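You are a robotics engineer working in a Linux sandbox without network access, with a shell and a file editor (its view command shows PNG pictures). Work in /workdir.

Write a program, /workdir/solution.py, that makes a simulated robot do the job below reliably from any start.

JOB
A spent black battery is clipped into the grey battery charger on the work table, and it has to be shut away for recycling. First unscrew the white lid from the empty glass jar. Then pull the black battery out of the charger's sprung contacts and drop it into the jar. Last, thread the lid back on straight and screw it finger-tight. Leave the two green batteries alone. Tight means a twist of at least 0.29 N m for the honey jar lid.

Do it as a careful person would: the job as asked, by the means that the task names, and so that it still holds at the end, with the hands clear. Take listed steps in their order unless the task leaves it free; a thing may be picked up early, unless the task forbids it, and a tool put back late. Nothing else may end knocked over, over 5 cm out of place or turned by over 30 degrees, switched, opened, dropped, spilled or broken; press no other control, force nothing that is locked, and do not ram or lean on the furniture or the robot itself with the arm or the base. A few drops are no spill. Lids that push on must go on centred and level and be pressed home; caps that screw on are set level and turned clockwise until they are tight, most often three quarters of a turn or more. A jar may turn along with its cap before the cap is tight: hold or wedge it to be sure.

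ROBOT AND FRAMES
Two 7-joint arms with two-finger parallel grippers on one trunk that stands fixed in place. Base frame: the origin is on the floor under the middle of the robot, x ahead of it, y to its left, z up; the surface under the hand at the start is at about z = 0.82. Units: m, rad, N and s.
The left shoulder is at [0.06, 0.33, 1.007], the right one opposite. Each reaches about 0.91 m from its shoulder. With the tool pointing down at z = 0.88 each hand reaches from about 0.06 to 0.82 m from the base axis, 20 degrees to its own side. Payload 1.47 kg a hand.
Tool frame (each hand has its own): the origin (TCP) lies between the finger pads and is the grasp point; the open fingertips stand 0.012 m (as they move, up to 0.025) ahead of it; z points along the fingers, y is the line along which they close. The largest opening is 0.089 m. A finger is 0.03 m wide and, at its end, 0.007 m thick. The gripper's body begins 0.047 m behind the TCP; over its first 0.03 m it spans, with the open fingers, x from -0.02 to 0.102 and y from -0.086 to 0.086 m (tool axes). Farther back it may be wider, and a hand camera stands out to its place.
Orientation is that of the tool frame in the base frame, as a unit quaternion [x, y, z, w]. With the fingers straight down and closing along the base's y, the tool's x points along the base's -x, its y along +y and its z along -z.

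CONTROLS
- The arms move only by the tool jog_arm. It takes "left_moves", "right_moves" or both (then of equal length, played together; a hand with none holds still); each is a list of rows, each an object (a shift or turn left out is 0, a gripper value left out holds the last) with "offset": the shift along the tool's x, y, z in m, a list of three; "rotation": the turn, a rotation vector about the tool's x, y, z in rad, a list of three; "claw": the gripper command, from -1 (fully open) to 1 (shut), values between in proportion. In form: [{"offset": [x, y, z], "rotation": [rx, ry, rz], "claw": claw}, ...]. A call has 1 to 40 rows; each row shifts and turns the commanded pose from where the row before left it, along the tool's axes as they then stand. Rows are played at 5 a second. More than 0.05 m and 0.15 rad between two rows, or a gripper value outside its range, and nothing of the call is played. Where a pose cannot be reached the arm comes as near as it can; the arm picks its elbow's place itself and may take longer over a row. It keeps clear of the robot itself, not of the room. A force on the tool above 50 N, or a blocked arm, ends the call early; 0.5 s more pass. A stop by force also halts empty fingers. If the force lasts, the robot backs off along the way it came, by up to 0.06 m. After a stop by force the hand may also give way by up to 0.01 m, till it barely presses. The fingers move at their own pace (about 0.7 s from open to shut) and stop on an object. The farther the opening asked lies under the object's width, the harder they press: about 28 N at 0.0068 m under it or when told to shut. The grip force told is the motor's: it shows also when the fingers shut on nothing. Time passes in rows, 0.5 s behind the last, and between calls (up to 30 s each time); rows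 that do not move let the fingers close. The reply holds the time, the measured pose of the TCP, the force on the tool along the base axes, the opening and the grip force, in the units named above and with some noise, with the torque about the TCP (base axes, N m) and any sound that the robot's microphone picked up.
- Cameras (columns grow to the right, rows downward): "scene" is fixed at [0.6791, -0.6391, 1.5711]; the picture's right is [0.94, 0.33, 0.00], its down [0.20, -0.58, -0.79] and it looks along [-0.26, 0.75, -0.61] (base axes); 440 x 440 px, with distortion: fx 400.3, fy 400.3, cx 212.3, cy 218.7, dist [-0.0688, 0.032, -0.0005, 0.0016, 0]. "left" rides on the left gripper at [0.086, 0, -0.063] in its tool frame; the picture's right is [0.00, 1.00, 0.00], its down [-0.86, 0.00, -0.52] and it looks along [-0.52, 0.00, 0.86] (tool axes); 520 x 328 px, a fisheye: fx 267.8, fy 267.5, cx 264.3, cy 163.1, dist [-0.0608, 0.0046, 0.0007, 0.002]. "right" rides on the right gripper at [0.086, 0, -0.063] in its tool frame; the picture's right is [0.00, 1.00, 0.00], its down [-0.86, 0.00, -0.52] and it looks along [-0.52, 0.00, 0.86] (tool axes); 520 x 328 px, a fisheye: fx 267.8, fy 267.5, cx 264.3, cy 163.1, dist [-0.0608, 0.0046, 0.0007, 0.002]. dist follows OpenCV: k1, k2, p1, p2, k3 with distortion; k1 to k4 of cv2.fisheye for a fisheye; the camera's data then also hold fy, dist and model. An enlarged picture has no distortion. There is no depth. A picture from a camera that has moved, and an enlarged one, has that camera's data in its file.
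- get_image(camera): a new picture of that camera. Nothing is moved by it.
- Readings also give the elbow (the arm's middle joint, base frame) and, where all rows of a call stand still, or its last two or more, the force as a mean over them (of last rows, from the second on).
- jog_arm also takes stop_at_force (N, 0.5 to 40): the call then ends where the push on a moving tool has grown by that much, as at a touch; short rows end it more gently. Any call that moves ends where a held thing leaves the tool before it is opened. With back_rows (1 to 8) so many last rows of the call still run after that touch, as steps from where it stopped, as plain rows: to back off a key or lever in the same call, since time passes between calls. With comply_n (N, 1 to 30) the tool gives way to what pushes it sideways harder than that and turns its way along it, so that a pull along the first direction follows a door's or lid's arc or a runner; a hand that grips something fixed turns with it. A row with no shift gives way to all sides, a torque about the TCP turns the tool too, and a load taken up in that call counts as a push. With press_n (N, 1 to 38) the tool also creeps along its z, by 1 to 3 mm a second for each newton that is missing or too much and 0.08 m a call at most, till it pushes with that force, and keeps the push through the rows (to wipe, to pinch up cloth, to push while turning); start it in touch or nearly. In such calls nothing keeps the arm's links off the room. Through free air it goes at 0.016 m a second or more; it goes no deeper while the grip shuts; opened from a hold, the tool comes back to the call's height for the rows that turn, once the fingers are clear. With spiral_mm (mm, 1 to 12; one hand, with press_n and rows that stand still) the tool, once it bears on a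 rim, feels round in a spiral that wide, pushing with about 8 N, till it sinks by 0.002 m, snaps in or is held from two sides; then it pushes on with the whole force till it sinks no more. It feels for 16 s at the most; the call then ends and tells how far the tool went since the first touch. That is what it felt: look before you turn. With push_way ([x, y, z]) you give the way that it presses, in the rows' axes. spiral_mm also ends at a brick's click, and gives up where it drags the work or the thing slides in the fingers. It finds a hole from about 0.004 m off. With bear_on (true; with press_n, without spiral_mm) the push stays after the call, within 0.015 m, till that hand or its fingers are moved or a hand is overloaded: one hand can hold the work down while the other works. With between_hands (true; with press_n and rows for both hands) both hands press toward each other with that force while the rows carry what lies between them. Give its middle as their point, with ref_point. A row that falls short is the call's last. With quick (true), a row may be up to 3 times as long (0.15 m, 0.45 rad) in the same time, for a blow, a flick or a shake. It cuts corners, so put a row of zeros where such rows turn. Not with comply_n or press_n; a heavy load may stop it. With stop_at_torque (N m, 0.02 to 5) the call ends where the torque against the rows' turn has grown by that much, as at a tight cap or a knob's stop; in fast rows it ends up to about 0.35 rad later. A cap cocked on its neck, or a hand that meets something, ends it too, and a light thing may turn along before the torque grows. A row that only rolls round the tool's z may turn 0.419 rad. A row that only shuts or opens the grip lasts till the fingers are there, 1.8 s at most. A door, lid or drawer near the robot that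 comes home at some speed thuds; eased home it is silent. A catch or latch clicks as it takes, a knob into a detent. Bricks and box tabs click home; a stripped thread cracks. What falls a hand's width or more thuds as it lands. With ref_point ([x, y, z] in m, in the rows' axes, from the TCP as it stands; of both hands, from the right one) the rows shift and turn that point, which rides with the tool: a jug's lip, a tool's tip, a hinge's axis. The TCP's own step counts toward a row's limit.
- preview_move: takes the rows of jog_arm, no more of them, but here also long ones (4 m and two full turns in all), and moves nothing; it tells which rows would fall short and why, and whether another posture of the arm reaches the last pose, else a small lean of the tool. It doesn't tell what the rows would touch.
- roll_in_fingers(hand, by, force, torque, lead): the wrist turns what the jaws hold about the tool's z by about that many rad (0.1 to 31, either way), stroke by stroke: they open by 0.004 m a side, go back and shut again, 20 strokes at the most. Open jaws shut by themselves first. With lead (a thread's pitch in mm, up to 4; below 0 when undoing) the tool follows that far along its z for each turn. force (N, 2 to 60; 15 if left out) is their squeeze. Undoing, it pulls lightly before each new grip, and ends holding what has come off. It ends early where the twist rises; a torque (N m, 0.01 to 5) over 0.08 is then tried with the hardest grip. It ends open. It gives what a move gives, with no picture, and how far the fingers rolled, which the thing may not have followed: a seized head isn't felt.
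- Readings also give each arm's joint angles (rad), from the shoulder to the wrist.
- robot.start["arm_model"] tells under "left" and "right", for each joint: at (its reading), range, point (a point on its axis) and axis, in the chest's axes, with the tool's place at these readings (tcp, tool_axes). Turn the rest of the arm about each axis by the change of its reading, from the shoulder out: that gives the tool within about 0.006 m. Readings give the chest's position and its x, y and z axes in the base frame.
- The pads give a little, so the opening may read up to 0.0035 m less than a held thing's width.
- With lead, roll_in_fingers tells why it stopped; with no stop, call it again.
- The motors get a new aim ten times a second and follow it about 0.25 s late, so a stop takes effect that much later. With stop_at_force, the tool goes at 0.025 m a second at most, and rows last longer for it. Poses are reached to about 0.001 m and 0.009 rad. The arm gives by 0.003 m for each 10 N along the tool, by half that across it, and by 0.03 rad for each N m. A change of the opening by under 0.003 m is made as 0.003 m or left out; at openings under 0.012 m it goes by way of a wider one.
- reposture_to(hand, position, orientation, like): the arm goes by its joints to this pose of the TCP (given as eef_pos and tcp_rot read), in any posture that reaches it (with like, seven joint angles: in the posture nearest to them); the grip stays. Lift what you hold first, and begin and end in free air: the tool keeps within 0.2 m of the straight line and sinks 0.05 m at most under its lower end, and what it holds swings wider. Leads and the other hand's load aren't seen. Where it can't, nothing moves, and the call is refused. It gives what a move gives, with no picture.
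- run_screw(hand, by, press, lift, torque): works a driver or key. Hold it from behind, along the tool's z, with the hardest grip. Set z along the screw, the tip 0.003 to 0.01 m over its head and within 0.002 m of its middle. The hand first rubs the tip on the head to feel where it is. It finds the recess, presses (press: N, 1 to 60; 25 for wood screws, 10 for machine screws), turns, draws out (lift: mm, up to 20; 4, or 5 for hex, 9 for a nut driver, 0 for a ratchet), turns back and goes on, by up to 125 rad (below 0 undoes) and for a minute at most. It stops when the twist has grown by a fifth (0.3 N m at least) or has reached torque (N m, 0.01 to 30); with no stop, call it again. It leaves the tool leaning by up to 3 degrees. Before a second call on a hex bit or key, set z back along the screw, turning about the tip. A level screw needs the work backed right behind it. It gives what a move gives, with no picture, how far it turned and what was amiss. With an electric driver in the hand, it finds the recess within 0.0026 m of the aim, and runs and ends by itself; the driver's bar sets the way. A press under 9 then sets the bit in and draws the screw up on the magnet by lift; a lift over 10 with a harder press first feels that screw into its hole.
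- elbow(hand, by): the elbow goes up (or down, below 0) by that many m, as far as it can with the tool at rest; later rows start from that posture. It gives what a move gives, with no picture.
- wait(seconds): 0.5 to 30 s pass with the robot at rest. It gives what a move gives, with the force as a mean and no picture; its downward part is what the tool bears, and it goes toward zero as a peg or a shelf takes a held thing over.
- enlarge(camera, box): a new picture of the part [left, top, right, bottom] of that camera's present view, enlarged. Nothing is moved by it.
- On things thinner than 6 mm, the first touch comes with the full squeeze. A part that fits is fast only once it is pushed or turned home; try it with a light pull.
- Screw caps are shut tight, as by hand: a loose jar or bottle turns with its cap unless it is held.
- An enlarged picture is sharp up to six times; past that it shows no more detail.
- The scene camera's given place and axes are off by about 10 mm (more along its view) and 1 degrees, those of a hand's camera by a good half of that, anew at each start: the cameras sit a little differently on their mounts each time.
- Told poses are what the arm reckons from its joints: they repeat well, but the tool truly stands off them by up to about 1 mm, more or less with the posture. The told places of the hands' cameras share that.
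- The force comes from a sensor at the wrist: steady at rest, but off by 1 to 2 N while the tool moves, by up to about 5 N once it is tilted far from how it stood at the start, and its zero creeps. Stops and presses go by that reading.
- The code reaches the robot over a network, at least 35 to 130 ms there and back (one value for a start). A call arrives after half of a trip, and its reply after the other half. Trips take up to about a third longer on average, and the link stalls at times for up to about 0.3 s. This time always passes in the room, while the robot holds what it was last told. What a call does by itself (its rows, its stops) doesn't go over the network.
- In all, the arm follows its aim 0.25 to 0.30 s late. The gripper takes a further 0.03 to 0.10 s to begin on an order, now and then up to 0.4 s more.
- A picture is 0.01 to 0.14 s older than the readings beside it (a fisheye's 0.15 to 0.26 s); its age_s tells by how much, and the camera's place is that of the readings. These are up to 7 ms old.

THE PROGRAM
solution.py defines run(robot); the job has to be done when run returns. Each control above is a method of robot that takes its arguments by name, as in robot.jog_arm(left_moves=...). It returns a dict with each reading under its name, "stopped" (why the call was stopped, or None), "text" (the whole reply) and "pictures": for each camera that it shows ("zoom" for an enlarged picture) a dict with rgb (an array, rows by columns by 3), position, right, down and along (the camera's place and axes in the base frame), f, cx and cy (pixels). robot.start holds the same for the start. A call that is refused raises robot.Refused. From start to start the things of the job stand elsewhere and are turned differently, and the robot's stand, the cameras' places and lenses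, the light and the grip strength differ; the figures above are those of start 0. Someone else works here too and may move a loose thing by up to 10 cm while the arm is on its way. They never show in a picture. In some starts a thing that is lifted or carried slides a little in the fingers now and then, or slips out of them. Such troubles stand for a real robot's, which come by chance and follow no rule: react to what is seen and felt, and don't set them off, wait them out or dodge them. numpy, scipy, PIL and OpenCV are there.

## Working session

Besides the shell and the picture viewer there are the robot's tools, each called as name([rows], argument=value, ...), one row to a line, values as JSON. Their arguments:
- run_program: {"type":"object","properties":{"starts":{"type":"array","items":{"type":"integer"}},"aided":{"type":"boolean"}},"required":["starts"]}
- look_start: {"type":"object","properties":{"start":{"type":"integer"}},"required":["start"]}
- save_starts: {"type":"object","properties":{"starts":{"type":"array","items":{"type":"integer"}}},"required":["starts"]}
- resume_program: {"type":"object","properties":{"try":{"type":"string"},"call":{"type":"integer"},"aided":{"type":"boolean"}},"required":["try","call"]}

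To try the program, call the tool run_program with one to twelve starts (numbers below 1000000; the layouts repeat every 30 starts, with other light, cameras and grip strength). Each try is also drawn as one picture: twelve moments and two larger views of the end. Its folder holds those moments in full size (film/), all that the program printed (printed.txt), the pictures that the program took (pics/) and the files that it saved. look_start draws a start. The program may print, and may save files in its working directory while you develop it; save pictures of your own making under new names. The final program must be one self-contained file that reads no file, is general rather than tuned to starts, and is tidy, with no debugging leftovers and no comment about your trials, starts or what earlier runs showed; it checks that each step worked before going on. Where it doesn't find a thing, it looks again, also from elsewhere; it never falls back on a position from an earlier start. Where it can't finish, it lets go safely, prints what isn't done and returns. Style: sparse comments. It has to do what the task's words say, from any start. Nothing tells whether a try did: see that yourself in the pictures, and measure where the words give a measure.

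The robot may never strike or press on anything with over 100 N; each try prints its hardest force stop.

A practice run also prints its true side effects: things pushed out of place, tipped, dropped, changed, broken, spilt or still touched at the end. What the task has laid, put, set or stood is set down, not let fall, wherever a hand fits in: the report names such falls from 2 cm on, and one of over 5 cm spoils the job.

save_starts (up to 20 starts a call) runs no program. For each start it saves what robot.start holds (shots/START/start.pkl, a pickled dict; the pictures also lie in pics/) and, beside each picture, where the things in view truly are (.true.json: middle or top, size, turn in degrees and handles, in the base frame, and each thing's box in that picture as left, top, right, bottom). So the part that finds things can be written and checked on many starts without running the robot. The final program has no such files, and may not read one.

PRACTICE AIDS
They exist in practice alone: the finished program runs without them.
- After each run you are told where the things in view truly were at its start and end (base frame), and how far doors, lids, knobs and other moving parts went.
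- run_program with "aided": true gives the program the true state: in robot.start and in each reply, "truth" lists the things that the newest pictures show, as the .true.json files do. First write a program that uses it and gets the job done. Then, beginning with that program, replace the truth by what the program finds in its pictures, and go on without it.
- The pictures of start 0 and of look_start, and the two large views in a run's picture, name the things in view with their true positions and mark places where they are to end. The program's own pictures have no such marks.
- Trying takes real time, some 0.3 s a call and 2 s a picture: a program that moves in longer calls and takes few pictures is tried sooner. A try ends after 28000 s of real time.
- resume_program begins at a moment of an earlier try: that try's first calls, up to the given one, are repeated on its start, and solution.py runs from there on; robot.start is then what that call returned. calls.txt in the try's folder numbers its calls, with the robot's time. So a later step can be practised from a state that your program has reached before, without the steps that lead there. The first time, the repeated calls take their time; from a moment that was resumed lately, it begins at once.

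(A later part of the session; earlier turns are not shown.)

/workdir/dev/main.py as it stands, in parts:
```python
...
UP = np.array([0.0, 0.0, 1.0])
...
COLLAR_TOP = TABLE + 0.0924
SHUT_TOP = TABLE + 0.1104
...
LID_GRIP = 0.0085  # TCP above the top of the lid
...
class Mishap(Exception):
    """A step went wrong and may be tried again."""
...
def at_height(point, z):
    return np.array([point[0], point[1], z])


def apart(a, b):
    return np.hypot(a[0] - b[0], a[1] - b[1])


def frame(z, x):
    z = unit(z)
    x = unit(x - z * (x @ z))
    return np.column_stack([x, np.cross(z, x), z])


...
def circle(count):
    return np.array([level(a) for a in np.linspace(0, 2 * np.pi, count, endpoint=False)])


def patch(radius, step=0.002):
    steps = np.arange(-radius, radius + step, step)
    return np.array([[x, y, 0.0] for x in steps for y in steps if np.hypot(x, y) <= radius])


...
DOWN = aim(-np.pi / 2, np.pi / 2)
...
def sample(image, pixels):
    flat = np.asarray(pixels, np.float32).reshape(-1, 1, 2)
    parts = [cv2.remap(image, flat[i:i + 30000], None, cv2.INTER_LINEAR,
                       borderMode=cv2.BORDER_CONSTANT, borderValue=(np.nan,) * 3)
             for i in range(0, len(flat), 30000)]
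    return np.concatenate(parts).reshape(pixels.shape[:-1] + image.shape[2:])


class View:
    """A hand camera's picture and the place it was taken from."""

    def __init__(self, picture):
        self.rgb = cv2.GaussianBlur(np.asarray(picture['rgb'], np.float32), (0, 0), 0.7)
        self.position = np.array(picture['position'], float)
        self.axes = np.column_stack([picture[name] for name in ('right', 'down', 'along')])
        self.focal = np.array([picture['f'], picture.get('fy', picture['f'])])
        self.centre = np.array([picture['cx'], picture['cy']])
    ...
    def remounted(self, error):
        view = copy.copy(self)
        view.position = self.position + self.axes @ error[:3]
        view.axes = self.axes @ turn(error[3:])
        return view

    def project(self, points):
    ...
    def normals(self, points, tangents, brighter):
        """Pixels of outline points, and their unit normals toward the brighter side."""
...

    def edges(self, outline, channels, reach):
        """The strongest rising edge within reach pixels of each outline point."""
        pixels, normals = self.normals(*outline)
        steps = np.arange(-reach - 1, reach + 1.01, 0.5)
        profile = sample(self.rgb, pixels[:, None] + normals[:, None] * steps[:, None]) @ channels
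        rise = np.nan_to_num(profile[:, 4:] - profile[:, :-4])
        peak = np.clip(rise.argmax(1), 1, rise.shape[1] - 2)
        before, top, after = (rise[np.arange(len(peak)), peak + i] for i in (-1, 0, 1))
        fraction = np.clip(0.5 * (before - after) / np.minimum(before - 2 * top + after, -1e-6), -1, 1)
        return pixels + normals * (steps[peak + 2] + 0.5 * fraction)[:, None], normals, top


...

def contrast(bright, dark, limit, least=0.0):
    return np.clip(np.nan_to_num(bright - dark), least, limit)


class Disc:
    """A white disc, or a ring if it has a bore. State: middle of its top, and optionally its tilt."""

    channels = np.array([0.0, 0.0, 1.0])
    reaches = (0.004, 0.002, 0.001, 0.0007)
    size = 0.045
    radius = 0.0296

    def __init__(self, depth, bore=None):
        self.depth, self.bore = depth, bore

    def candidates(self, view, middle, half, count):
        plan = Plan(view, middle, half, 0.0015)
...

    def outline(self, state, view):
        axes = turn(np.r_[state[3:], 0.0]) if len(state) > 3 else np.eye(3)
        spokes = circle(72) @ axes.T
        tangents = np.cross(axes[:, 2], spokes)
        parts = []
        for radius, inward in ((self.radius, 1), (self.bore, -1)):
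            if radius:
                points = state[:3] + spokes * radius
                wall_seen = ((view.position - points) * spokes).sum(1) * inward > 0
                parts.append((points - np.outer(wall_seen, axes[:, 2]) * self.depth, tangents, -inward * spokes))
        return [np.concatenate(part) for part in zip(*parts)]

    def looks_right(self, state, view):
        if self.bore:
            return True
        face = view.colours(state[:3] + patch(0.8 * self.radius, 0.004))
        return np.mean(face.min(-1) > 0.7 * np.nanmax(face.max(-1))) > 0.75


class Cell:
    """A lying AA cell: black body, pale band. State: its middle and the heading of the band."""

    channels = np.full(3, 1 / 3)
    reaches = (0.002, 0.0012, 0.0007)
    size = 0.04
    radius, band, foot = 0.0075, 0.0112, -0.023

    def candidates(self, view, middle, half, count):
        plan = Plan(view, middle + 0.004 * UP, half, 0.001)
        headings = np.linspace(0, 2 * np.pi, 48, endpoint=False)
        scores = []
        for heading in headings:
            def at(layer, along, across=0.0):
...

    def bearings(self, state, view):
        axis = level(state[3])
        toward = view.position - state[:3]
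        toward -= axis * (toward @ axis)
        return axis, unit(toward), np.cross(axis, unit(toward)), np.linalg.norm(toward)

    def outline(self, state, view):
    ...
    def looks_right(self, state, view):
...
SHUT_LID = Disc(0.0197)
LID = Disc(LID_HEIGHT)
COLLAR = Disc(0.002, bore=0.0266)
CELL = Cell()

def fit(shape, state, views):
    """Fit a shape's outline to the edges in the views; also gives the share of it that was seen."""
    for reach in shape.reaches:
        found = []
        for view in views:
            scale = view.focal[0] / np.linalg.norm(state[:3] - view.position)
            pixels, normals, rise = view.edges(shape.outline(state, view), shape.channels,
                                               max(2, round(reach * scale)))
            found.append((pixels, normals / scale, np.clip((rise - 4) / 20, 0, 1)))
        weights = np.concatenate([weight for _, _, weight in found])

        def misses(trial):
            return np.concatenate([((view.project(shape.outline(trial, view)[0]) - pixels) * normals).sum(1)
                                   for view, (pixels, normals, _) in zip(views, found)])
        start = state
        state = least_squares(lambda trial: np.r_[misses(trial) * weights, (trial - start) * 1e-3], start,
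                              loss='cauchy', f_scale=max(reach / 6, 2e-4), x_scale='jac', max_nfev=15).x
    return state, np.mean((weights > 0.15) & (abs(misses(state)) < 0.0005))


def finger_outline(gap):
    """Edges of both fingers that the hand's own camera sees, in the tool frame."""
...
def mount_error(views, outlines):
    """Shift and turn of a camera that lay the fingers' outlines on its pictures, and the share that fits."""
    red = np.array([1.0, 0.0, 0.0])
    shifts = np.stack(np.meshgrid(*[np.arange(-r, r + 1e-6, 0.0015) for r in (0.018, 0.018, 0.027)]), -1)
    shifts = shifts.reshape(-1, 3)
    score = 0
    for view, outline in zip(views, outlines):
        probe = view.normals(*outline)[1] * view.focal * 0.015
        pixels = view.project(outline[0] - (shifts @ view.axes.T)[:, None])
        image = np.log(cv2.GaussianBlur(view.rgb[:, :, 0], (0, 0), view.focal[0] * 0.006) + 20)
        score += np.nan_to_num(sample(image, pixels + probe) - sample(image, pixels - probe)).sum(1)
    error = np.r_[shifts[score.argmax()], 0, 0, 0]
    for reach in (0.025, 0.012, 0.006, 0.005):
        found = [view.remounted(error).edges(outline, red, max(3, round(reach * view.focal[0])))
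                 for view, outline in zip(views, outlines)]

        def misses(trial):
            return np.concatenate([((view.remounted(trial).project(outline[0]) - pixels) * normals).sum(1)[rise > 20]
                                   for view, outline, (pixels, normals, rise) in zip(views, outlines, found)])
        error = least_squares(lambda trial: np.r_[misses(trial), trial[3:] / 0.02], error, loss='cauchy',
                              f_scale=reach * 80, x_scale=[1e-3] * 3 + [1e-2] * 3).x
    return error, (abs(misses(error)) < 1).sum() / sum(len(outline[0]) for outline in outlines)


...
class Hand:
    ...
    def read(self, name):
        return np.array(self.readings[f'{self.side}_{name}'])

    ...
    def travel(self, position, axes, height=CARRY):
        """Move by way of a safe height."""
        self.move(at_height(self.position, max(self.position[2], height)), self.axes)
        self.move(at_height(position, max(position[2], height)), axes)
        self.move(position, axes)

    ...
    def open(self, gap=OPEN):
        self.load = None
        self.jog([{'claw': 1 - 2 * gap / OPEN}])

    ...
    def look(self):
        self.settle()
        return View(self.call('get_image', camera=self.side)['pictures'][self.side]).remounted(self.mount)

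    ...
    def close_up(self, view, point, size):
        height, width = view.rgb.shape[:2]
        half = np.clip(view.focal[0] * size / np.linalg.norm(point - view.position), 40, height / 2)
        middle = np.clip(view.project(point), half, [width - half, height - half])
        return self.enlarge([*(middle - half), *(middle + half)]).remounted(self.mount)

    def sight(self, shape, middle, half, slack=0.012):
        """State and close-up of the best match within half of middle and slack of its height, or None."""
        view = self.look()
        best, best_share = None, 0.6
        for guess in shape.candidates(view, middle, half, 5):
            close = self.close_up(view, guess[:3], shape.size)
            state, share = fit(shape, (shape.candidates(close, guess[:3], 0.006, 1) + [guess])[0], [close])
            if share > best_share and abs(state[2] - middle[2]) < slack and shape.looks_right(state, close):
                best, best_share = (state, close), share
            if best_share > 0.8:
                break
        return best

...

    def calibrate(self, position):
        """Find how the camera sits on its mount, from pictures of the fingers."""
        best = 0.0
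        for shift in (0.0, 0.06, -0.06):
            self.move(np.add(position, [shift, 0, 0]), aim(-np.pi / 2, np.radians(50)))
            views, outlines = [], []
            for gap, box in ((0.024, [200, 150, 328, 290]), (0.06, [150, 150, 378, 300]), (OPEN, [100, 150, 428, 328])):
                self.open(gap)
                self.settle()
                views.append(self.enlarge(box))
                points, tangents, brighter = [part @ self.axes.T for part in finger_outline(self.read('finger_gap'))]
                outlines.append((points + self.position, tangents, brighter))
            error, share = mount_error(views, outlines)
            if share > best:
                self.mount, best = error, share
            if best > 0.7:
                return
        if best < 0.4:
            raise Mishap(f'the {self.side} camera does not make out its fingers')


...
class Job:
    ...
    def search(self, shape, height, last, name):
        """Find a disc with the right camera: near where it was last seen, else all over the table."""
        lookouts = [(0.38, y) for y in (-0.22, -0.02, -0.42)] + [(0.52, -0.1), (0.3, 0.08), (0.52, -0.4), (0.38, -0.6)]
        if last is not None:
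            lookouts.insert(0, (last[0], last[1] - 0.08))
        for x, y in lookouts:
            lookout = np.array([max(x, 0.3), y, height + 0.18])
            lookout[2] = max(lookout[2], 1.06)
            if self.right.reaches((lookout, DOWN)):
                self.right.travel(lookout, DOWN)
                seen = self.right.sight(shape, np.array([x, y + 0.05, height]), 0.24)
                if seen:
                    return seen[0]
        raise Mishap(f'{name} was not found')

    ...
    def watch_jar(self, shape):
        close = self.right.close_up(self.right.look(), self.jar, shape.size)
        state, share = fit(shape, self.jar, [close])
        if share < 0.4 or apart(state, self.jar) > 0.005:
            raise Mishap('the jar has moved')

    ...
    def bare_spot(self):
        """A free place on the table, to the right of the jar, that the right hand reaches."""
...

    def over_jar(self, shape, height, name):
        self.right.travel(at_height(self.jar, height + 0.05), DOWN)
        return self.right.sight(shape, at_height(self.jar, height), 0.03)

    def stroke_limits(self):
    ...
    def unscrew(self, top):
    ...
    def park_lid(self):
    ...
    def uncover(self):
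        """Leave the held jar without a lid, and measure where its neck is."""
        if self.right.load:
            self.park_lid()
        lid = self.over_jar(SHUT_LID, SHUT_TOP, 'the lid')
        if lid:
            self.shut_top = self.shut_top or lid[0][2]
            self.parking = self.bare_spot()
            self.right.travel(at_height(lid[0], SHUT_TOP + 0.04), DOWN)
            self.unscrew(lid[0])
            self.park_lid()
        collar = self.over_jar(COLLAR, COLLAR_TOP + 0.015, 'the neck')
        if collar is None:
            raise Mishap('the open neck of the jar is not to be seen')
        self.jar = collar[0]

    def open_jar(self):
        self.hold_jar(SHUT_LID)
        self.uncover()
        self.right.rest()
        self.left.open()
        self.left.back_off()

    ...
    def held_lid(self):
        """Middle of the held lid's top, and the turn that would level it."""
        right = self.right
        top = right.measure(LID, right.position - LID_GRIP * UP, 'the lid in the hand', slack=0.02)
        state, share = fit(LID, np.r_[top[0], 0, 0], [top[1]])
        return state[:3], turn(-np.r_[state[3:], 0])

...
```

```bash
cd /workdir/dev; cat > t3.py <<'EOF'
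import pickle,time,numpy as np
from main import *
np.set_printoptions(precision=4,suppress=True,linewidth=200)
cal=pickle.load(open('cal.pkl','rb'))
for s in (0,1,2,3,4,5,8,18):
    o=pickle.load(open(f'../runs/007_start{s}/e5.pkl','rb'))
    M={}
    for h in ('left','right'):
        V=[];O=[]
        for c in (0.45,-0.35,-1):
            cam,(p,R),g=o[h,c]; V.append(View(cam)); a,b,d=[x@R.T for x in finger_outline(g)]; O.append((a+p,b,d))
        M[h],sh=mount_error(V,O); print(s,h,round(sh,2),np.round((M[h]-cal[s,h])*1000,1),end=' | ')
    print()
    t=time.time()
    v=View(o['survey'][0]).remounted(M['left'])
    C=CELL.candidates(v,np.array([0.69,0.1,0.845]),0.2,5)
    print('  cand',[np.round(np.linalg.norm(c[:3]-o['bat'])*1000) for c in C],round(time.time()-t,1),end=' ')
    for k in ('b1','b2','b3','b4'):
        v=View(o[k][0]).remounted(M['left']); out=[]
        for c in CELL.candidates(v,o['bat']-[0,0,0.005],0.04,3):
            x,sh=fit(CELL,c,[v]); out.append((int(np.linalg.norm(x[:3]-o['bat'])*1e4)/10,round(sh,2),bool(CELL.looks_right(x,v))))
        print(k,out,end=' ')
    print()
    for k in ('l1','l2','l3'):
        v=View(o[k][0]).remounted(M['right'])
        for c in SHUT_LID.candidates(v,o['jar']+[0,0,SHUT_TOP],0.04,2):
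            x,sh=fit(SHUT_LID,c,[v]); print('  ',k,np.round((x-o['jar']-[0,0,SHUT_TOP])*1000,1),round(sh,2),SHUT_LID.looks_right(x,v),end='')
    print()
EOF
python3 t3.py 2>&1 | sed 's/np.float64//g'
```

```text
0 left 0.9 [-0.   0.  -0.   0.3  0.1 -0.1] | 0 right 1.0 [-0.  -0.   0.  -0.1  0.1 -0.1] | 
  cand [(8.0), (220.0), (23.0), (229.0), (124.0)] 0.3 b1 [(1.5, (0.9), True), (31.7, (0.29), True), (29.9, (0.17), True)] b2 [(1.7, (0.95), True), (37.2, (0.31), True), (39.0, (0.19), False)] b3 [(1.6, (0.88), True), (35.0, (0.26), True), (27.7, (0.33), True)] b4 [(3.0, (0.76), True), (30.3, (0.24), True), (23.7, (0.33), True)] 
   l1 [ 0.8 -0.7 -0.2] 1.0 True   l1 [ -1.2 -16.  -10.2] 0.25 True   l2 [ 0.7 -0.5 -0.3] 1.0 True   l3 [ 1.  -0.1 -0.5] 0.89 True
1 left 0.87 [ 0.   0.  -0.   0.1 -0.2 -0. ] | 1 right 0.98 [-0.   0.1 -0.   0.5  0.1 -0. ] | 
  cand [(9.0), (31.0), (27.0), (228.0), (224.0)] 0.3 b1 [(1.5, (0.74), True), (26.6, (0.33), True), (28.4, (0.17), True)] b2 [(19.6, (0.29), True), (28.4, (0.29), True), (1.4, (0.6), True)] b3 [(0.7, (0.9), True), (33.6, (0.33), True), (31.4, (0.45), True)] b4 [(0.6, (0.83), True), (12.5, (0.26), True), (28.0, (0.31), True)] 
   l1 [-0.1 -0.5  0.6] 0.99 True   l2 [-0.1 -0.1  0.3] 0.96 True   l3 [ 0.3 -0.1  0.4] 1.0 True
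2 left 0.94 [ 0.   0.  -0.   0.3 -0.   0. ] | 2 right 1.0 [-0.   0.  -0.   0.3  0.1 -0.1] | 
  cand [(9.0), (203.0), (196.0), (21.0), (31.0)] 0.3 b1 [(11.4, (0.55), True), (18.2, (0.33), True), (34.1, (0.26), True)] b2 [(3.8, (0.4), True), (18.6, (0.29), True), (24.7, (0.19), True)] b3 [(3.2, (0.43), True), (26.0, (0.33), True), (40.2, (0.43), True)] b4 [(15.5, (0.19), False), (19.0, (0.31), True), (2.5, (0.69), True)] 
   l1 [ 0.4  0.3 -0.4] 1.0 True   l2 [ 0.4  0.5 -0.7] 0.99 True   l3 [ 0.   0.5 -0.6] 1.0 True
3 left 0.96 [-0.   0.1 -0.   0.8  0.1  0. ] | 3 right 0.93 [ 0.   0.1 -0.   0.8 -0.   0. ] | 
  cand [(8.0), (286.0), (282.0), (26.0), (343.0)] 0.3 b1 [(0.7, (0.88), True), (27.8, (0.29), True), (37.9, (0.24), True)] b2 [(29.1, (0.26), True), (28.6, (0.55), True), (22.9, (0.31), True)] b3 [(0.6, (0.88), True), (27.0, (0.31), True), (35.5, (0.31), True)] b4 [(1.2, (0.5), True), (21.4, (0.31), True), (30.9, (0.29), True)] 
   l1 [ 0.2 -0.1 -0.4] 0.99 True   l1 [  0.2 -13.4 -16.4] 0.43 False   l2 [ 0.1  0.3 -0.6] 0.99 True   l2 [15.5 -9.3  3.5] 0.15 False   l3 [-0.2  0.  -0.4] 0.96 True
4 left 0.97 [-0.   0.  -0.   0.3  0.1 -0. ] | 4 right 0.9 [ 0.   0.  -0.   0.2 -0.1  0. ] | 
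  cand [(8.0), (235.0), (229.0), (25.0), (120.0)] 0.3 b1 [(1.4, (0.9), True), (32.2, (0.17), True), (45.8, (0.4), False)] b2 [(6.4, (0.45), True), (18.8, (0.29), True), (29.3, (0.24), True)] b3 [(1.2, (0.86), True), (33.0, (0.31), True), (24.3, (0.4), True)] b4 [(1.0, (0.83), True), (28.5, (0.12), True), (27.7, (0.29), True)] 
   l1 [ 0.7  0.3 -0.9] 1.0 True   l2 [ 0.7  0.3 -0.8] 1.0 True   l3 [-0.2 -0.2 -1. ] 1.0 True
5 left 1.0 [ 0.  -0.  -0.  -0.  -0.1  0. ] | 5 right 0.93 [ 0.   0.  -0.   0.1 -0.   0. ] | 
  cand [(8.0), (211.0), (25.0), (220.0), (31.0)] 0.3 b1 [(1.0, (1.0), True), (37.0, (0.31), True), (27.9, (0.24), True)] b2 [(5.8, (0.5), True), (29.7, (0.26), True), (20.0, (0.33), True)] b3 [(0.7, (1.0), True), (32.1, (0.31), True), (28.3, (0.31), True)] b4 [(0.4, (0.88), True), (26.3, (0.31), True), (30.9, (0.31), True)] 
   l1 [ 0.8  0.4 -0.5] 0.94 True   l2 [ 0.6  0.5 -0.6] 0.99 True   l3 [ 0.6  0.3 -0.4] 0.89 True
8 left 0.97 [ 0.   0.  -0.   0.3  0.   0. ] | 8 right 1.0 [ 0.   0.  -0.   0.2 -0.1  0. ] | 
  cand [(9.0), (31.0), (222.0), (229.0), (130.0)] 0.3 b1 [(0.6, (0.67), True), (20.3, (0.36), True), (35.0, (0.24), True)] b2 [(22.2, (0.26), True), (13.2, (0.55), True), (29.6, (0.26), True)] b3 [(1.3, (0.86), True), (39.1, (0.31), True), (41.7, (0.33), True)] b4 [(2.6, (0.6), True), (16.0, (0.19), False), (25.8, (0.17), True)] 
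   l1 [-0.4  0.2  0.5] 0.89 True   l1 [-17.2  -6.2  -3.4] 0.12 False   l2 [-0.4  0.2  0.4] 0.9 True   l2 [-10.8 -28.2  12.2] 0.15 False   l3 [-0.4  0.4  0.3] 0.81 True   l3 [ -1.2 -31.5   8.6] 0.28 False
18 left 0.96 [-0.  -0.  -0.  -0.1  0.1 -0. ] | 18 right 0.96 [-0.  -0.  -0.  -0.2  0.1 -0. ] | 
  cand [(8.0), (28.0), (221.0), (230.0), (124.0)] 0.3 b1 [(2.0, (0.71), True), (35.1, (0.17), True), (29.0, (0.29), False)] b2 [(20.0, (0.24), True), (4.9, (0.5), True), (31.6, (0.31), True)] b3 [(2.0, (0.86), True), (34.3, (0.19), True), (27.9, (0.29), True)] b4 [(1.9, (0.62), True), (23.9, (0.36), True), (29.2, (0.31), True)] 
   l1 [ 0.4 -1.   0.4] 0.99 True   l1 [  4.  -19.1  -3.1] 0.14 False   l2 [ 0.6 -0.3  0.3] 0.96 True   l2 [ 11.6 -25.9   6.3] 0.22 False   l3 [ 0.8 -0.5  0.7] 0.86 True
```

```bash
cd /workdir/dev; cat > t4.py <<'EOF'
import pickle,time,numpy as np
from main import *
cal=pickle.load(open('cal.pkl','rb'))
rows=[]
for s in (2,3,8):
    o=pickle.load(open(f'../runs/007_start{s}/e5.pkl','rb')); row=[]
    for k in ('b1','b2','b3','b4'):
        v=View(o[k][0]).remounted(cal[s,'left'])
        x,sh=fit(CELL,np.r_[o['bat'],np.pi/2],[v])
        im=(255*(o[k][0]['rgb'][:,:,::-1]/255)**0.7).astype(np.uint8).copy()
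        for u in v.project(CELL.outline(x,v)[0]): cv2.circle(im,tuple(np.round(u).astype(int)),2,(0,0,255),-1)
        cv2.putText(im,f'{np.round((x[:3]-o["bat"])*1000,1)} {sh:.2f}',(5,90),0,0.7,(0,255,255),2)
        row.append(im[60:500,60:460])
    rows.append(np.hstack(row))
cv2.imwrite('v.png',np.vstack(rows))
EOF
python3 t4.py
```

```text
(no output)
```

View /workdir/dev/v.png

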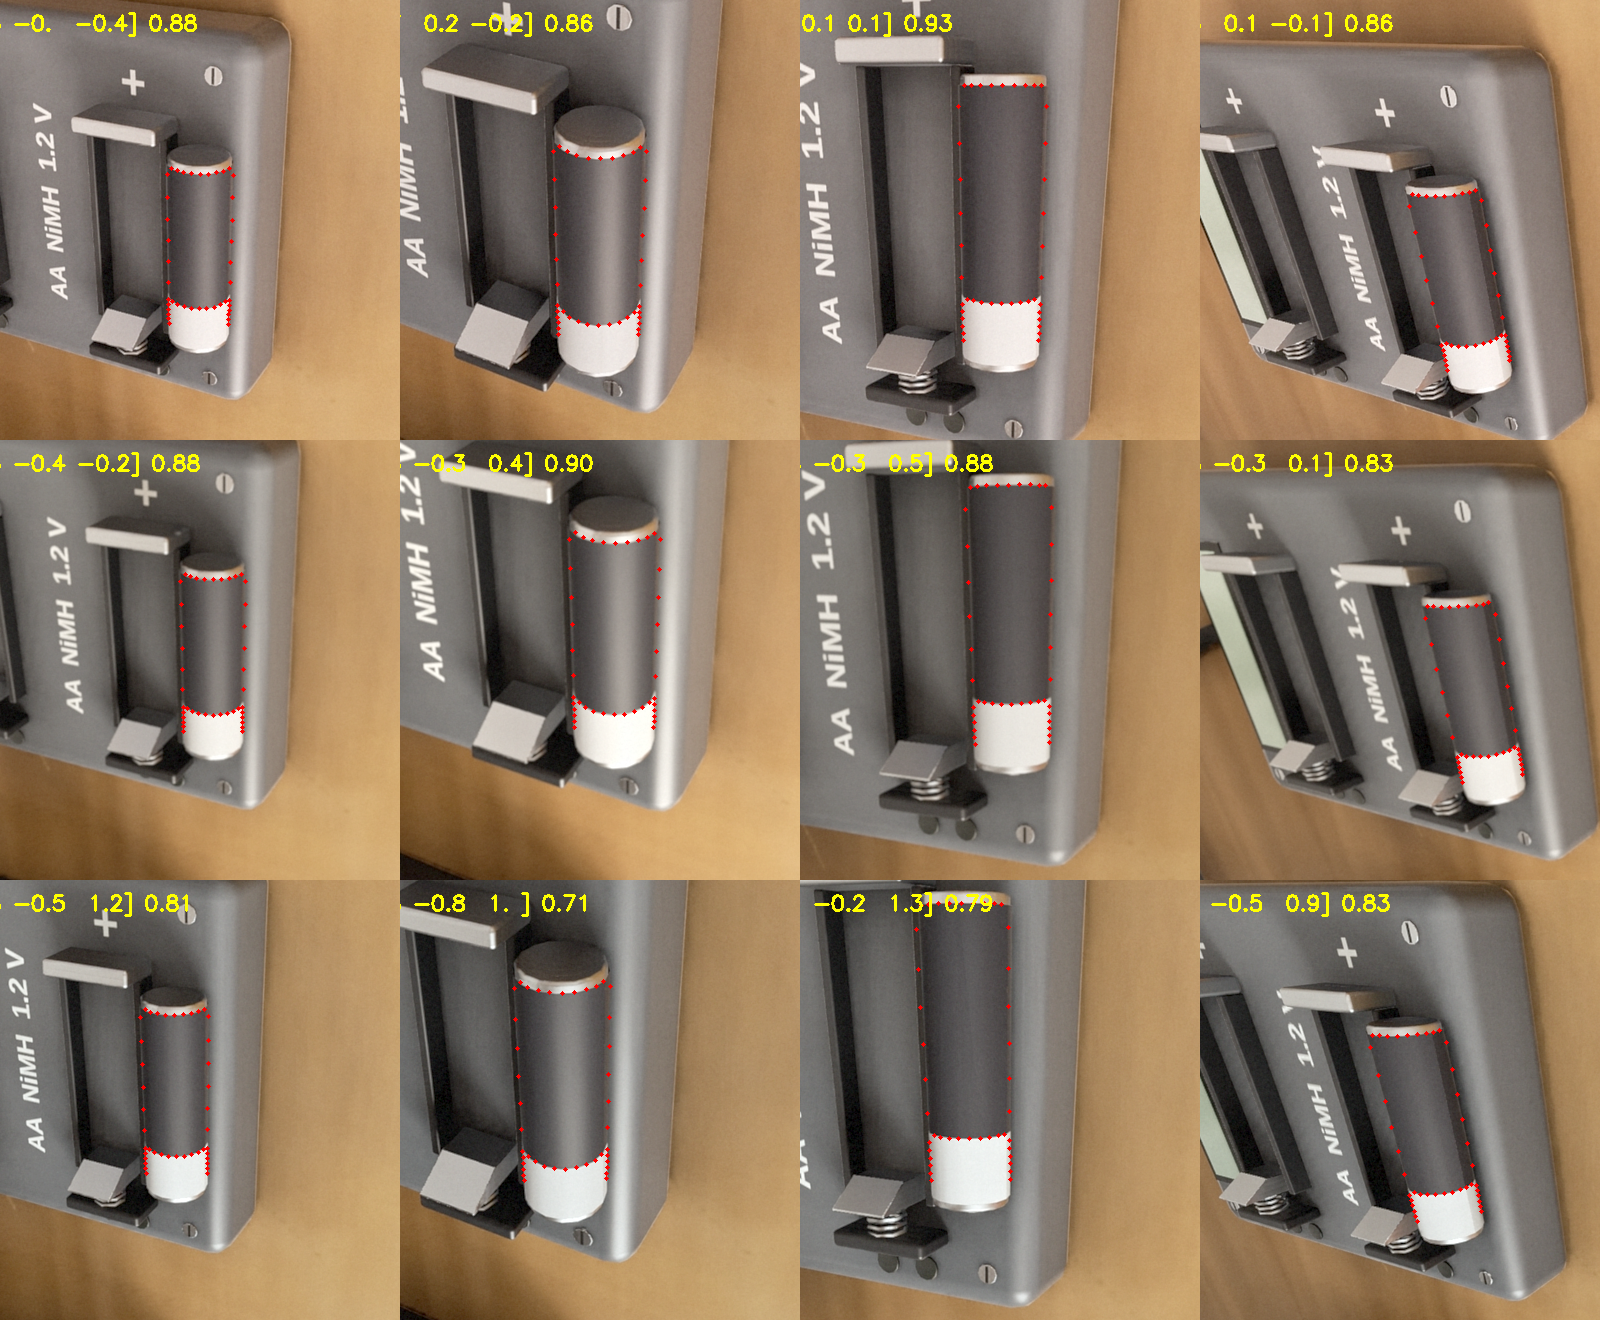

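```bash
cd /workdir/dev; python3 - <<'EOF'
s=open('main.py').read()
s=s.replace('''    def edges(self, outline, channels, reach):''','''    def agreement(self, outline, shifts, channels, probe, limit):
        """How well the outline lies on rising edges after each of the shifts; probe in pixels."""
        image = np.log(cv2.GaussianBlur((self.rgb @ channels).astype(np.float32), (0, 0), 0.4 * probe) + 20)
        across = self.normals(*outline)[1] * probe
        pixels = self.project(outline[0] + shifts[:, None])
        return contrast(sample(image, pixels + across), sample(image, pixels - across), limit, -limit).sum(1)

    def edges(self, outline, channels, reach):''')
s=s.replace('''def contrast(bright, dark, limit, least=0.0):
    return np.clip(np.nan_to_num(bright - dark), least, limit)


class Disc''','''class Disc''')
s=s.replace('''class View:''','''def contrast(bright, dark, limit, least=0.0):
    return np.clip(np.nan_to_num(bright - dark), least, limit)


class View:''')
s=s.replace('''def patch(radius''','''def lattice(*ranges):
    return np.stack(np.meshgrid(*ranges, indexing='ij'), -1).reshape(-1, len(ranges))


def patch(radius''')
s=s.replace('''    return np.array([[x, y, 0.0] for x in steps for y in steps if np.hypot(x, y) <= radius])''','''    points = lattice(steps, steps, [0.0])
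    return points[np.linalg.norm(points, axis=1) <= radius]''')
a=s.index("    shifts = np.stack(np.meshgrid(*[np.arange(-r, r + 1e-6, 0.0015)"); b=s.index("    error = np.r_[shifts[score.argmax()]")
s=s[:a]+'''    shifts = lattice(*[np.arange(-r, r + 1e-6, 0.0015) for r in (0.018, 0.018, 0.027)])
    score = sum(view.agreement(outline, -shifts @ view.axes.T, red, view.focal[0] * 0.015, 3.0)
                for view, outline in zip(views, outlines))
'''+s[b:]
s=s.replace('''def fit(shape, state, views):''','''def align(shape, guess, view):
    """The state near the guess whose outline agrees best with the picture."""
    ray = guess[:3] - view.position
    across = np.arange(-0.007, 0.0071, 0.001)
    shifts = lattice(across, across, np.linspace(-0.12, 0.12, 9) * np.linalg.norm(ray)) @ frame(ray, view.axes[:, 0]).T
    probe = 0.001 * view.focal[0] / np.linalg.norm(ray)
    states = shape.variants(guess)
    scores = np.array([view.agreement(shape.outline(state, view), shifts, shape.channels, probe, 0.6)
                       for state in states])
    state, shift = np.unravel_index(scores.argmax(), scores.shape)
    return np.r_[states[state][:3] + shifts[shift], states[state][3:]]


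def fit(shape, state, views):''')
s=s.replace('''    def outline(self, state, view):
        axes = turn''','''    def variants(self, state):
        if len(state) == 3:
            return [state]
        return [state + np.r_[0, 0, 0, tilt, 0] for tilt in np.linspace(-0.4, 0.4, 9)]

    def outline(self, state, view):
        axes = turn''')
s=s.replace('''    def bearings(self''','''    def variants(self, state):
        return [state + np.r_[0, 0, 0, swing] for swing in np.linspace(-0.24, 0.24, 9)]

    def bearings(self''')
s=s.replace("reaches = (0.004, 0.002, 0.001, 0.0007)","reaches = (0.002, 0.001, 0.0007)").replace("    reaches = (0.002, 0.0012, 0.0007)\n","")
s=s.replace("    reaches = (0.002, 0.001, 0.0007)\n","").replace("for reach in shape.reaches:","for reach in (0.0016, 0.001, 0.0007):")
a=s.index("    def sight(self"); b=s.index("    def calibrate(self")
s=s[:a]+'''    def examine(self, view, shape, guess):
        """State of the shape near the guess, the share of its outline that shows, and the close-up."""
        close = self.close_up(view, guess[:3], shape.size)
        state, share = fit(shape, align(shape, guess, close), [close])
        return state, share * shape.looks_right(state, close), close

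    def sight(self, shape, middle, half, slack=0.012):
        """State of the best match within half of middle and within slack of its height, or None."""
        view = self.look()
        best, best_share = None, 0.6
        for guess in shape.candidates(view, middle, half, 5):
            state, share, _ = self.examine(view, shape, guess)
            if share > best_share and abs(state[2] - middle[2]) < slack:
                best, best_share = state, share
            if best_share > 0.75:
                break
        return best

    def measure(self, shape, guess, name, least=0.55):
        state, share, close = self.examine(self.look(), shape, guess)
        if share < least:
            raise Mishap(f'{name} is not where it was')
        return state, close

'''+s[b:]
s=s.replace('''                if seen:
                    return seen[0]
        raise Mishap(f'{name} was''','''                if seen is not None:
                    return seen
        raise Mishap(f'{name} was''')
s=s.replace('''                if seen:
                    return seen[0]''','''                if seen is not None:
                    return seen''')
s=s.replace('''        close = self.right.close_up(self.right.look(), self.jar, shape.size)
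        state, share = fit(shape, self.jar, [close])
        if share < 0.4 or apart(state, self.jar) > 0.005:
''','''        if apart(self.right.measure(shape, self.jar, 'the jar', 0.4)[0], self.jar) > 0.005:
''')
s=s.replace('''    def over_jar(self, shape, height, name):
        self.right.travel(at_height(self.jar, height + 0.05), DOWN)
        return self.right.sight(shape, at_height(self.jar, height), 0.03)
''','''    def over_jar(self, shape, height):
        self.right.travel(at_height(self.jar, SHUT_TOP + 0.045), DOWN)
        return self.right.sight(shape, at_height(self.jar, height), 0.03)
''')
a=s.index("        lid = self.over_jar(SHUT_LID, SHUT_TOP, 'the lid')\n        if lid:"); b=s.index("    def open_jar(self)")
s=s[:a]+'''        lid = self.over_jar(SHUT_LID, SHUT_TOP)
        if lid is not None:
            self.shut_top = self.shut_top or lid[2]
            self.parking = self.bare_spot()
            self.right.travel(at_height(lid, SHUT_TOP + 0.04), DOWN)
            self.unscrew(lid)
            self.park_lid()
        collar = self.over_jar(COLLAR, COLLAR_TOP)
        if collar is None:
            raise Mishap('the open neck of the jar is not to be seen')
        self.jar = collar

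'''+s[b:]
s=s.replace('''        top = right.measure(LID, right.position - LID_GRIP * UP, 'the lid in the hand', slack=0.02)
        state, share = fit(LID, np.r_[top[0], 0, 0], [top[1]])
''','''        state = right.measure(LID, np.r_[right.position - LID_GRIP * UP, 0, 0], 'the lid in the hand')[0]
''')
s=s.replace('''        lid = self.over_jar(SHUT_LID, SHUT_TOP, 'the lid')
        if lid is None or turned < np.pi or abs(lid[0][2] - self.shut_top) > 0.002:''','''        lid = self.over_jar(SHUT_LID, SHUT_TOP)
        if lid is None or turned < np.pi or abs(lid[2] - self.shut_top) > 0.002:''')
open('main.py','w').write(s)
EOF
cat > t3.py <<'EOF'
import pickle,time,numpy as np
from main import *
np.set_printoptions(precision=4,suppress=True,linewidth=200)
cal=pickle.load(open('cal.pkl','rb')); rng=np.random.default_rng(0)
for s in (0,1,2,3,4,5,8,18):
    o=pickle.load(open(f'../runs/007_start{s}/e5.pkl','rb'))
    M={}
    for h in ('left','right'):
        V=[];O=[]
        for c in (0.45,-0.35,-1):
            cam,(p,R),g=o[h,c]; V.append(View(cam)); a,b,d=[x@R.T for x in finger_outline(g)]; O.append((a+p,b,d))
        M[h],sh=mount_error(V,O); print(s,round(sh,2),round(abs(M[h]-cal[s,h]).max()*1000,1),end=' | ')
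    t=time.time()
    for k in ('b1','b2','b3','b4'):
        v=View(o[k][0]).remounted(M['left']); out=[]
        for c in [np.r_[o['bat'],np.pi/2]+rng.uniform(-1,1,4)*[.004,.004,.004,.15] for i in range(2)]+[np.r_[o['bat']+[0.022,0,0],np.pi/2]]:
            x,sh=fit(CELL,align(CELL,c,v),[v]); out.append(f"{np.linalg.norm(x[:3]-o['bat'])*1e3:.1f}/{sh:.2f}{'' if CELL.looks_right(x,v) else 'x'}")
        print(k,*out,end=' ')
    print(round((time.time()-t)/12,2))
e4=pickle.load(open('../runs/006_start0/e4.pkl','rb'))
c,(p,R)=e4['held']; v=View(c).remounted(cal[0,'right']); g=np.r_[p-LID_GRIP*UP,0,0]
x,sh=fit(LID,align(LID,g,v),[v]); print((x-g)*1000,sh,LID.looks_right(x,v))
EOF
python3 t3.py
```

```text
0 0.9 0.3 | 0 1.0 0.1 | b1 1.5/0.90 1.5/0.90 48.5/0.40x b2 1.7/0.98 1.7/0.98 16.4/0.45 b3 1.6/0.86 1.6/0.86 46.0/0.48x b4 2.2/0.88 2.2/0.88 15.0/0.40x 0.14
1 0.87 0.2 | 1 0.98 0.5 | b1 1.1/0.76 1.1/0.76 16.9/0.43 b2 1.0/0.76 0.9/0.76 16.5/0.55 b3 0.8/0.86 0.8/0.86 18.5/0.43x b4 0.6/0.83 0.6/0.83 12.9/0.31 0.13
2 0.94 0.3 | 2 1.0 0.3 | b1 0.6/0.88 0.6/0.88 47.2/0.43x b2 0.7/0.86 0.9/0.88 16.0/0.48 b3 0.6/0.90 0.5/0.88 45.4/0.43x b4 0.5/0.86 0.5/0.86 20.3/0.33 0.13
3 0.96 0.8 | 3 0.93 0.8 | b1 0.7/0.88 0.7/0.88 18.7/0.52 b2 0.6/0.90 0.6/0.90 16.2/0.55 b3 0.7/0.90 0.8/0.93 18.0/0.48x b4 0.8/0.83 0.8/0.83 16.0/0.31x 0.13
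4 0.97 0.3 | 4 0.9 0.2 | b1 1.4/0.93 1.4/0.93 47.7/0.45x b2 1.3/0.90 1.3/0.90 16.5/0.45 b3 1.3/0.90 1.2/0.90 44.3/0.38x b4 1.1/0.88 1.1/0.88 32.7/0.43x 0.14
5 1.0 0.1 | 5 0.93 0.1 | b1 1.0/1.00 1.0/1.00 42.9/0.40x b2 0.3/0.90 0.3/0.88 16.8/0.43 b3 0.8/0.90 0.8/0.90 50.3/0.45x b4 0.5/0.88 0.5/0.88 33.2/0.52x 0.14
8 0.97 0.3 | 8 1.0 0.2 | b1 1.5/0.81 1.5/0.81 20.4/0.43x b2 1.5/0.71 1.5/0.71 16.6/0.48 b3 1.7/0.86 1.7/0.86 26.9/0.40x b4 1.5/0.83 1.5/0.83 16.6/0.36x 0.14
18 0.96 0.1 | 18 0.96 0.2 | b1 1.4/0.81 1.4/0.81 17.5/0.45 b2 1.5/0.76 1.5/0.76 18.5/0.52 b3 2.5/0.88 2.2/0.95 20.5/0.43x b4 1.9/0.98 1.9/0.98 11.7/0.24 0.15
[-0.106   0.8473 -2.1256  6.406   3.0115] 0.6666666666666666 True
```

```bash
cd /workdir/dev; cat > harness.py <<'EOF'


# ---- dev harness ----
import pickle, traceback, sys
_log=open('log.txt','w'); _S={'pics':0,'truth':{},'t':0,'ex':[]}
def _p(*a): print(*a,file=_log,flush=True)
def _f(v,k=4): return '['+' '.join(f'{x:.{k}f}' for x in np.ravel(v))+']'
_N={'honey jar':'jar','honey jar lid':'lid','alkaline battery':'cell'}
_call=Hand.call
def call(self,control,**a):
    r=_call(self,control,**a)
    if 'truth' in r: _S['truth']={_N[t['name']]:t for t in r['truth'] if t['name'] in _N}
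    if control in('get_image','enlarge'): _S['pics']+=1; _S['pic']=r['pictures'].get('zoom'); return r
    if control=='preview_move':
        if 'every row' not in r['text']: _p('   preview',r['text'][:200])
        return r
    s=self.side; who=[f.name for f in traceback.extract_stack()[:-1] if f.name in dir(Job)+['calibrate']]
    rows=a.get(s+'_moves',[])
    held=''
    for n,w in (('lid',0.059),('cell',0.0145)):
        if self.load==w and n in _S['truth']:
            t=_S['truth'][n]; held=f" {n}@{_f((np.array(t['centre'])-self.position)@self.axes*1000,0)} tilt{t['tilt']}"
    heard=r['text'][r['text'].find('heard:'):].split('\n')[0] if 'heard:' in r['text'] else ''
    _p(f"{r.get('time',0):6.1f} {who[-1]:11s} {s[0]} {control[:4]}{len(rows):2d} p{_f(self.position)} g{self.read('finger_gap'):.4f} F{_f(self.read('contact_force'),1)} Tz{self.read('wrist_torque')[2]:.2f} q{_f(self.read('joint angles'),1)}{held} {heard} {(r['stopped'] or '')[:150]}")
    return r
Hand.call=call
_ex=Hand.examine
def examine(self,view,shape,guess):
    state,share,close=_ex(self,view,shape,guess)
    name={id(LID):'lid',id(SHUT_LID):'shut',id(COLLAR):'collar',id(CELL):'cell'}[id(shape)]
    t=_S['truth'].get({'shut':'lid','collar':'jar'}.get(name,name)); e=''
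    if t:
        c=np.array(t['centre'])+[0,0,{'lid':0.0075,'shut':0.007,'collar':0.0384,'cell':0}[name]]
        e='err'+_f((state[:3]-c)*1000,1)+f" tilt{t['tilt']}"
    _p(f"     SEE {name} {self.side[0]} pic{_S['pics']} {_f(state)} share {share:.2f} {e}")
    _S['ex'].append(dict(name=name,side=self.side,pic=_S['pics'],mount=self.mount,guess=guess,state=state,share=share,truth=t,pose=(self.position,self.axes)))
    return state,share,close
Hand.examine=examine
_me=mount_error
def mount_error(v,o):
    e,s=_me(v,o); _p('     CAL',_f(e*1000,1),round(s,2)); return e,s
_ut=unlike_table
def unlike_table(v,p,t):
    r=_ut(v,p,t); _S['ut']=r.mean()
    if p is t: _p('     INJAR',round(r.mean(),3))
    return r
_print=print
def print(*a,**k):
    _print(*a,**k)
    if 'file' not in k: _print('!!',*a,file=_log,flush=True)
_run=run
def run(robot):
    try: _run(robot)
    finally: pickle.dump(_S['ex'],open('ex.pkl','wb'))
EOF
cat > mk.sh <<'EOF'
#!/bin/bash
# mk.sh dev | final | eN
cd /workdir
case $1 in
 dev) cat dev/main.py dev/harness.py $2 > solution.py;;
 final) cp dev/main.py solution.py;;
 *) cat dev/lib.py dev/$1.py > solution.py;;
esac
EOF
bash mk.sh dev
```

```text
(no output)
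```

run_program(starts=[100,101], aided=true)

```text
start 100: the program ran to its end; ended at 456 s after 434 calls; force stops 0; side effects: none; picture: runs/012_start100/film.png
truly, at the start (base frame, m): honey jar middle [0.337, -0.121, 0.874], turned -58.0 degrees; alkaline battery middle [0.765, 0.08, 0.853], turned 90.0 degrees; honey jar lid middle [0.337, -0.121, 0.924], turned -58.0 degrees
truly, at the end (base frame, m): honey jar middle [0.337, -0.121, 0.874], turned -57.0 degrees; alkaline battery middle [0.334, -0.116, 0.831], turned 80.0 degrees; honey jar lid middle [0.361, -0.27, 0.827], turned -116.0 degrees; coin middle [0.572, -0.47, 0.821], turned -173.0 degrees; coin middle [0.565, -0.529, 0.821], turned 120.0 degrees; permit form middle [0.6, 0.31, 0.82], its own corners [[0.49, 0.377, 0.82], [0.5, 0.229, 0.82], [0.71, 0.244, 0.82], [0.699, 0.391, 0.82]], 100% lying open; mobile phone middle [0.63, -0.35, 0.824], turned -100.0 degrees; coin middle [0.643, -0.469, 0.821], turned 28.0 degrees; coin middle [0.578, -0.58, 0.821], turned 53.0 degrees; coloured pencil middle [0.633, -0.25, 0.824], turned 178.0 degrees; expired library card middle [0.55, 0.16, 0.82], turned -100.0 degrees; coloured pencil middle [0.633, -0.21, 0.824], turned 179.0 degrees; coin middle [0.66, -0.511, 0.821], turned -39.0 degrees; card shredder power switch middle [0.79, 0.326, 1.012], slid to 0.0 (shut 0.0, open 0.012); coloured pencil middle [0.633, -0.17, 0.824], turned 179.0 degrees; coin middle [0.647, -0.58, 0.821], turned -106.0 degrees
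truly, parts that move: card shredder power switch slides from 0 (shut) to 12 (open) mm: 0 at the start, 0 to 0 on the way, 0 at the end; test bay sprung contact slides from 0 (shut) to 5 (open) mm: -0 at the start, -0 to -0 on the way, -0 at the end; battery tester test button slides from 0 (shut) to 3 (open) mm: -0 at the start, -0 to -0 on the way, -0 at the end; front charging bay sprung contact slides from 0 (shut) to 5 (open) mm: -0 at the start, -0 to -0 on the way, -0 at the end; back charging bay sprung contact slides from 0 (shut) to 5 (open) mm: -0 at the start, -0 to -0 on the way, -0 at the end; shredder bin slides from 0 (shut) to 100 (open) mm: 0 at the start, 0 to 0 on the way, 0 at the end; sharpener shavings drawer slides from 0 (shut) to 45 (open) mm: -0 at the start, -0 to -0 on the way, -0 at the end
Trouble: the jar is not where it was
Trouble: the jar is not where it was
Trouble: the lid does not sit on the neck
Trouble: the lid does not sit on the neck
Trouble: the lid does not sit on the neck
Trouble: the lid in the hand is not where it was
Trouble: the lid in the hand is not where it was
Not done: screwing the lid on

start 101: the program ran to its end; ended at 320 s after 302 calls; force stops 0; side effects: none; picture: runs/012_start101/film.png
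truly, at the start (base frame, m): honey jar middle [0.29, 0.03, 0.874], turned -78.0 degrees; alkaline battery middle [0.765, 0.03, 0.853], turned 90.0 degrees; honey jar lid middle [0.29, 0.03, 0.924], turned -78.0 degrees; expired library card middle [0.55, 0.11, 0.82], turned -100.0 degrees; rechargeable battery middle [0.529, 0.0, 0.827], turned -91.0 degrees; rechargeable battery middle [0.574, 0.0, 0.827], turned -98.0 degrees; permit form middle [0.6, 0.26, 0.82], its own corners [[0.49, 0.326, 0.82], [0.5, 0.179, 0.82], [0.71, 0.194, 0.82], [0.7, 0.341, 0.82]], 100% lying open
truly, at the end (base frame, m): honey jar middle [0.29, 0.03, 0.874], turned -79.0 degrees; alkaline battery middle [0.408, 0.145, 0.827], turned 1.0 degrees; coin middle [0.572, -0.52, 0.821], turned -173.0 degrees; mobile phone middle [0.63, -0.4, 0.824], turned -100.0 degrees; honey jar lid middle [0.361, -0.119, 0.827], turned -152.0 degrees; permit form middle [0.6, 0.26, 0.82], its own corners [[0.49, 0.326, 0.82], [0.5, 0.179, 0.82], [0.71, 0.194, 0.82], [0.7, 0.341, 0.82]], 100% lying open; coloured pencil middle [0.633, -0.3, 0.824], turned 178.0 degrees; coin middle [0.565, -0.579, 0.821], turned 120.0 degrees; coloured pencil middle [0.633, -0.26, 0.824], turned 179.0 degrees; coin middle [0.643, -0.519, 0.821], turned 28.0 degrees; coloured pencil middle [0.633, -0.22, 0.824], turned 179.0 degrees; coin middle [0.578, -0.63, 0.821], turned 53.0 degrees; expired library card middle [0.55, 0.11, 0.82], turned -100.0 degrees; coin middle [0.66, -0.561, 0.821], turned -39.0 degrees
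truly, parts that move: card shredder power switch slides from 0 (shut) to 12 (open) mm: 0 at the start, 0 to 0 on the way, 0 at the end; battery tester test button slides from 0 (shut) to 3 (open) mm: -0 at the start, -0 to -0 on the way, -0 at the end; test bay sprung contact slides from 0 (shut) to 5 (open) mm: -0 at the start, -0 to -0 on the way, -0 at the end; shredder bin slides from 0 (shut) to 100 (open) mm: 0 at the start, 0 to 0 on the way, 0 at the end; front charging bay sprung contact slides from 0 (shut) to 5 (open) mm: -0 at the start, -0 to -0 on the way, -0 at the end; back charging bay sprung contact slides from 0 (shut) to 5 (open) mm: -0 at the start, -0 to -0 on the way, -0 at the end; sharpener shavings drawer slides from 0 (shut) to 45 (open) mm: -0 at the start, -0 to -0 on the way, -0 at the end
Trouble: the left hand lost what it held
Trouble: the battery is not where it was
Trouble: the battery is not where it was
Trouble: the battery is not where it was
Trouble: the battery is not where it was
Not done: dropping the battery into the jar, screwing the lid on
```

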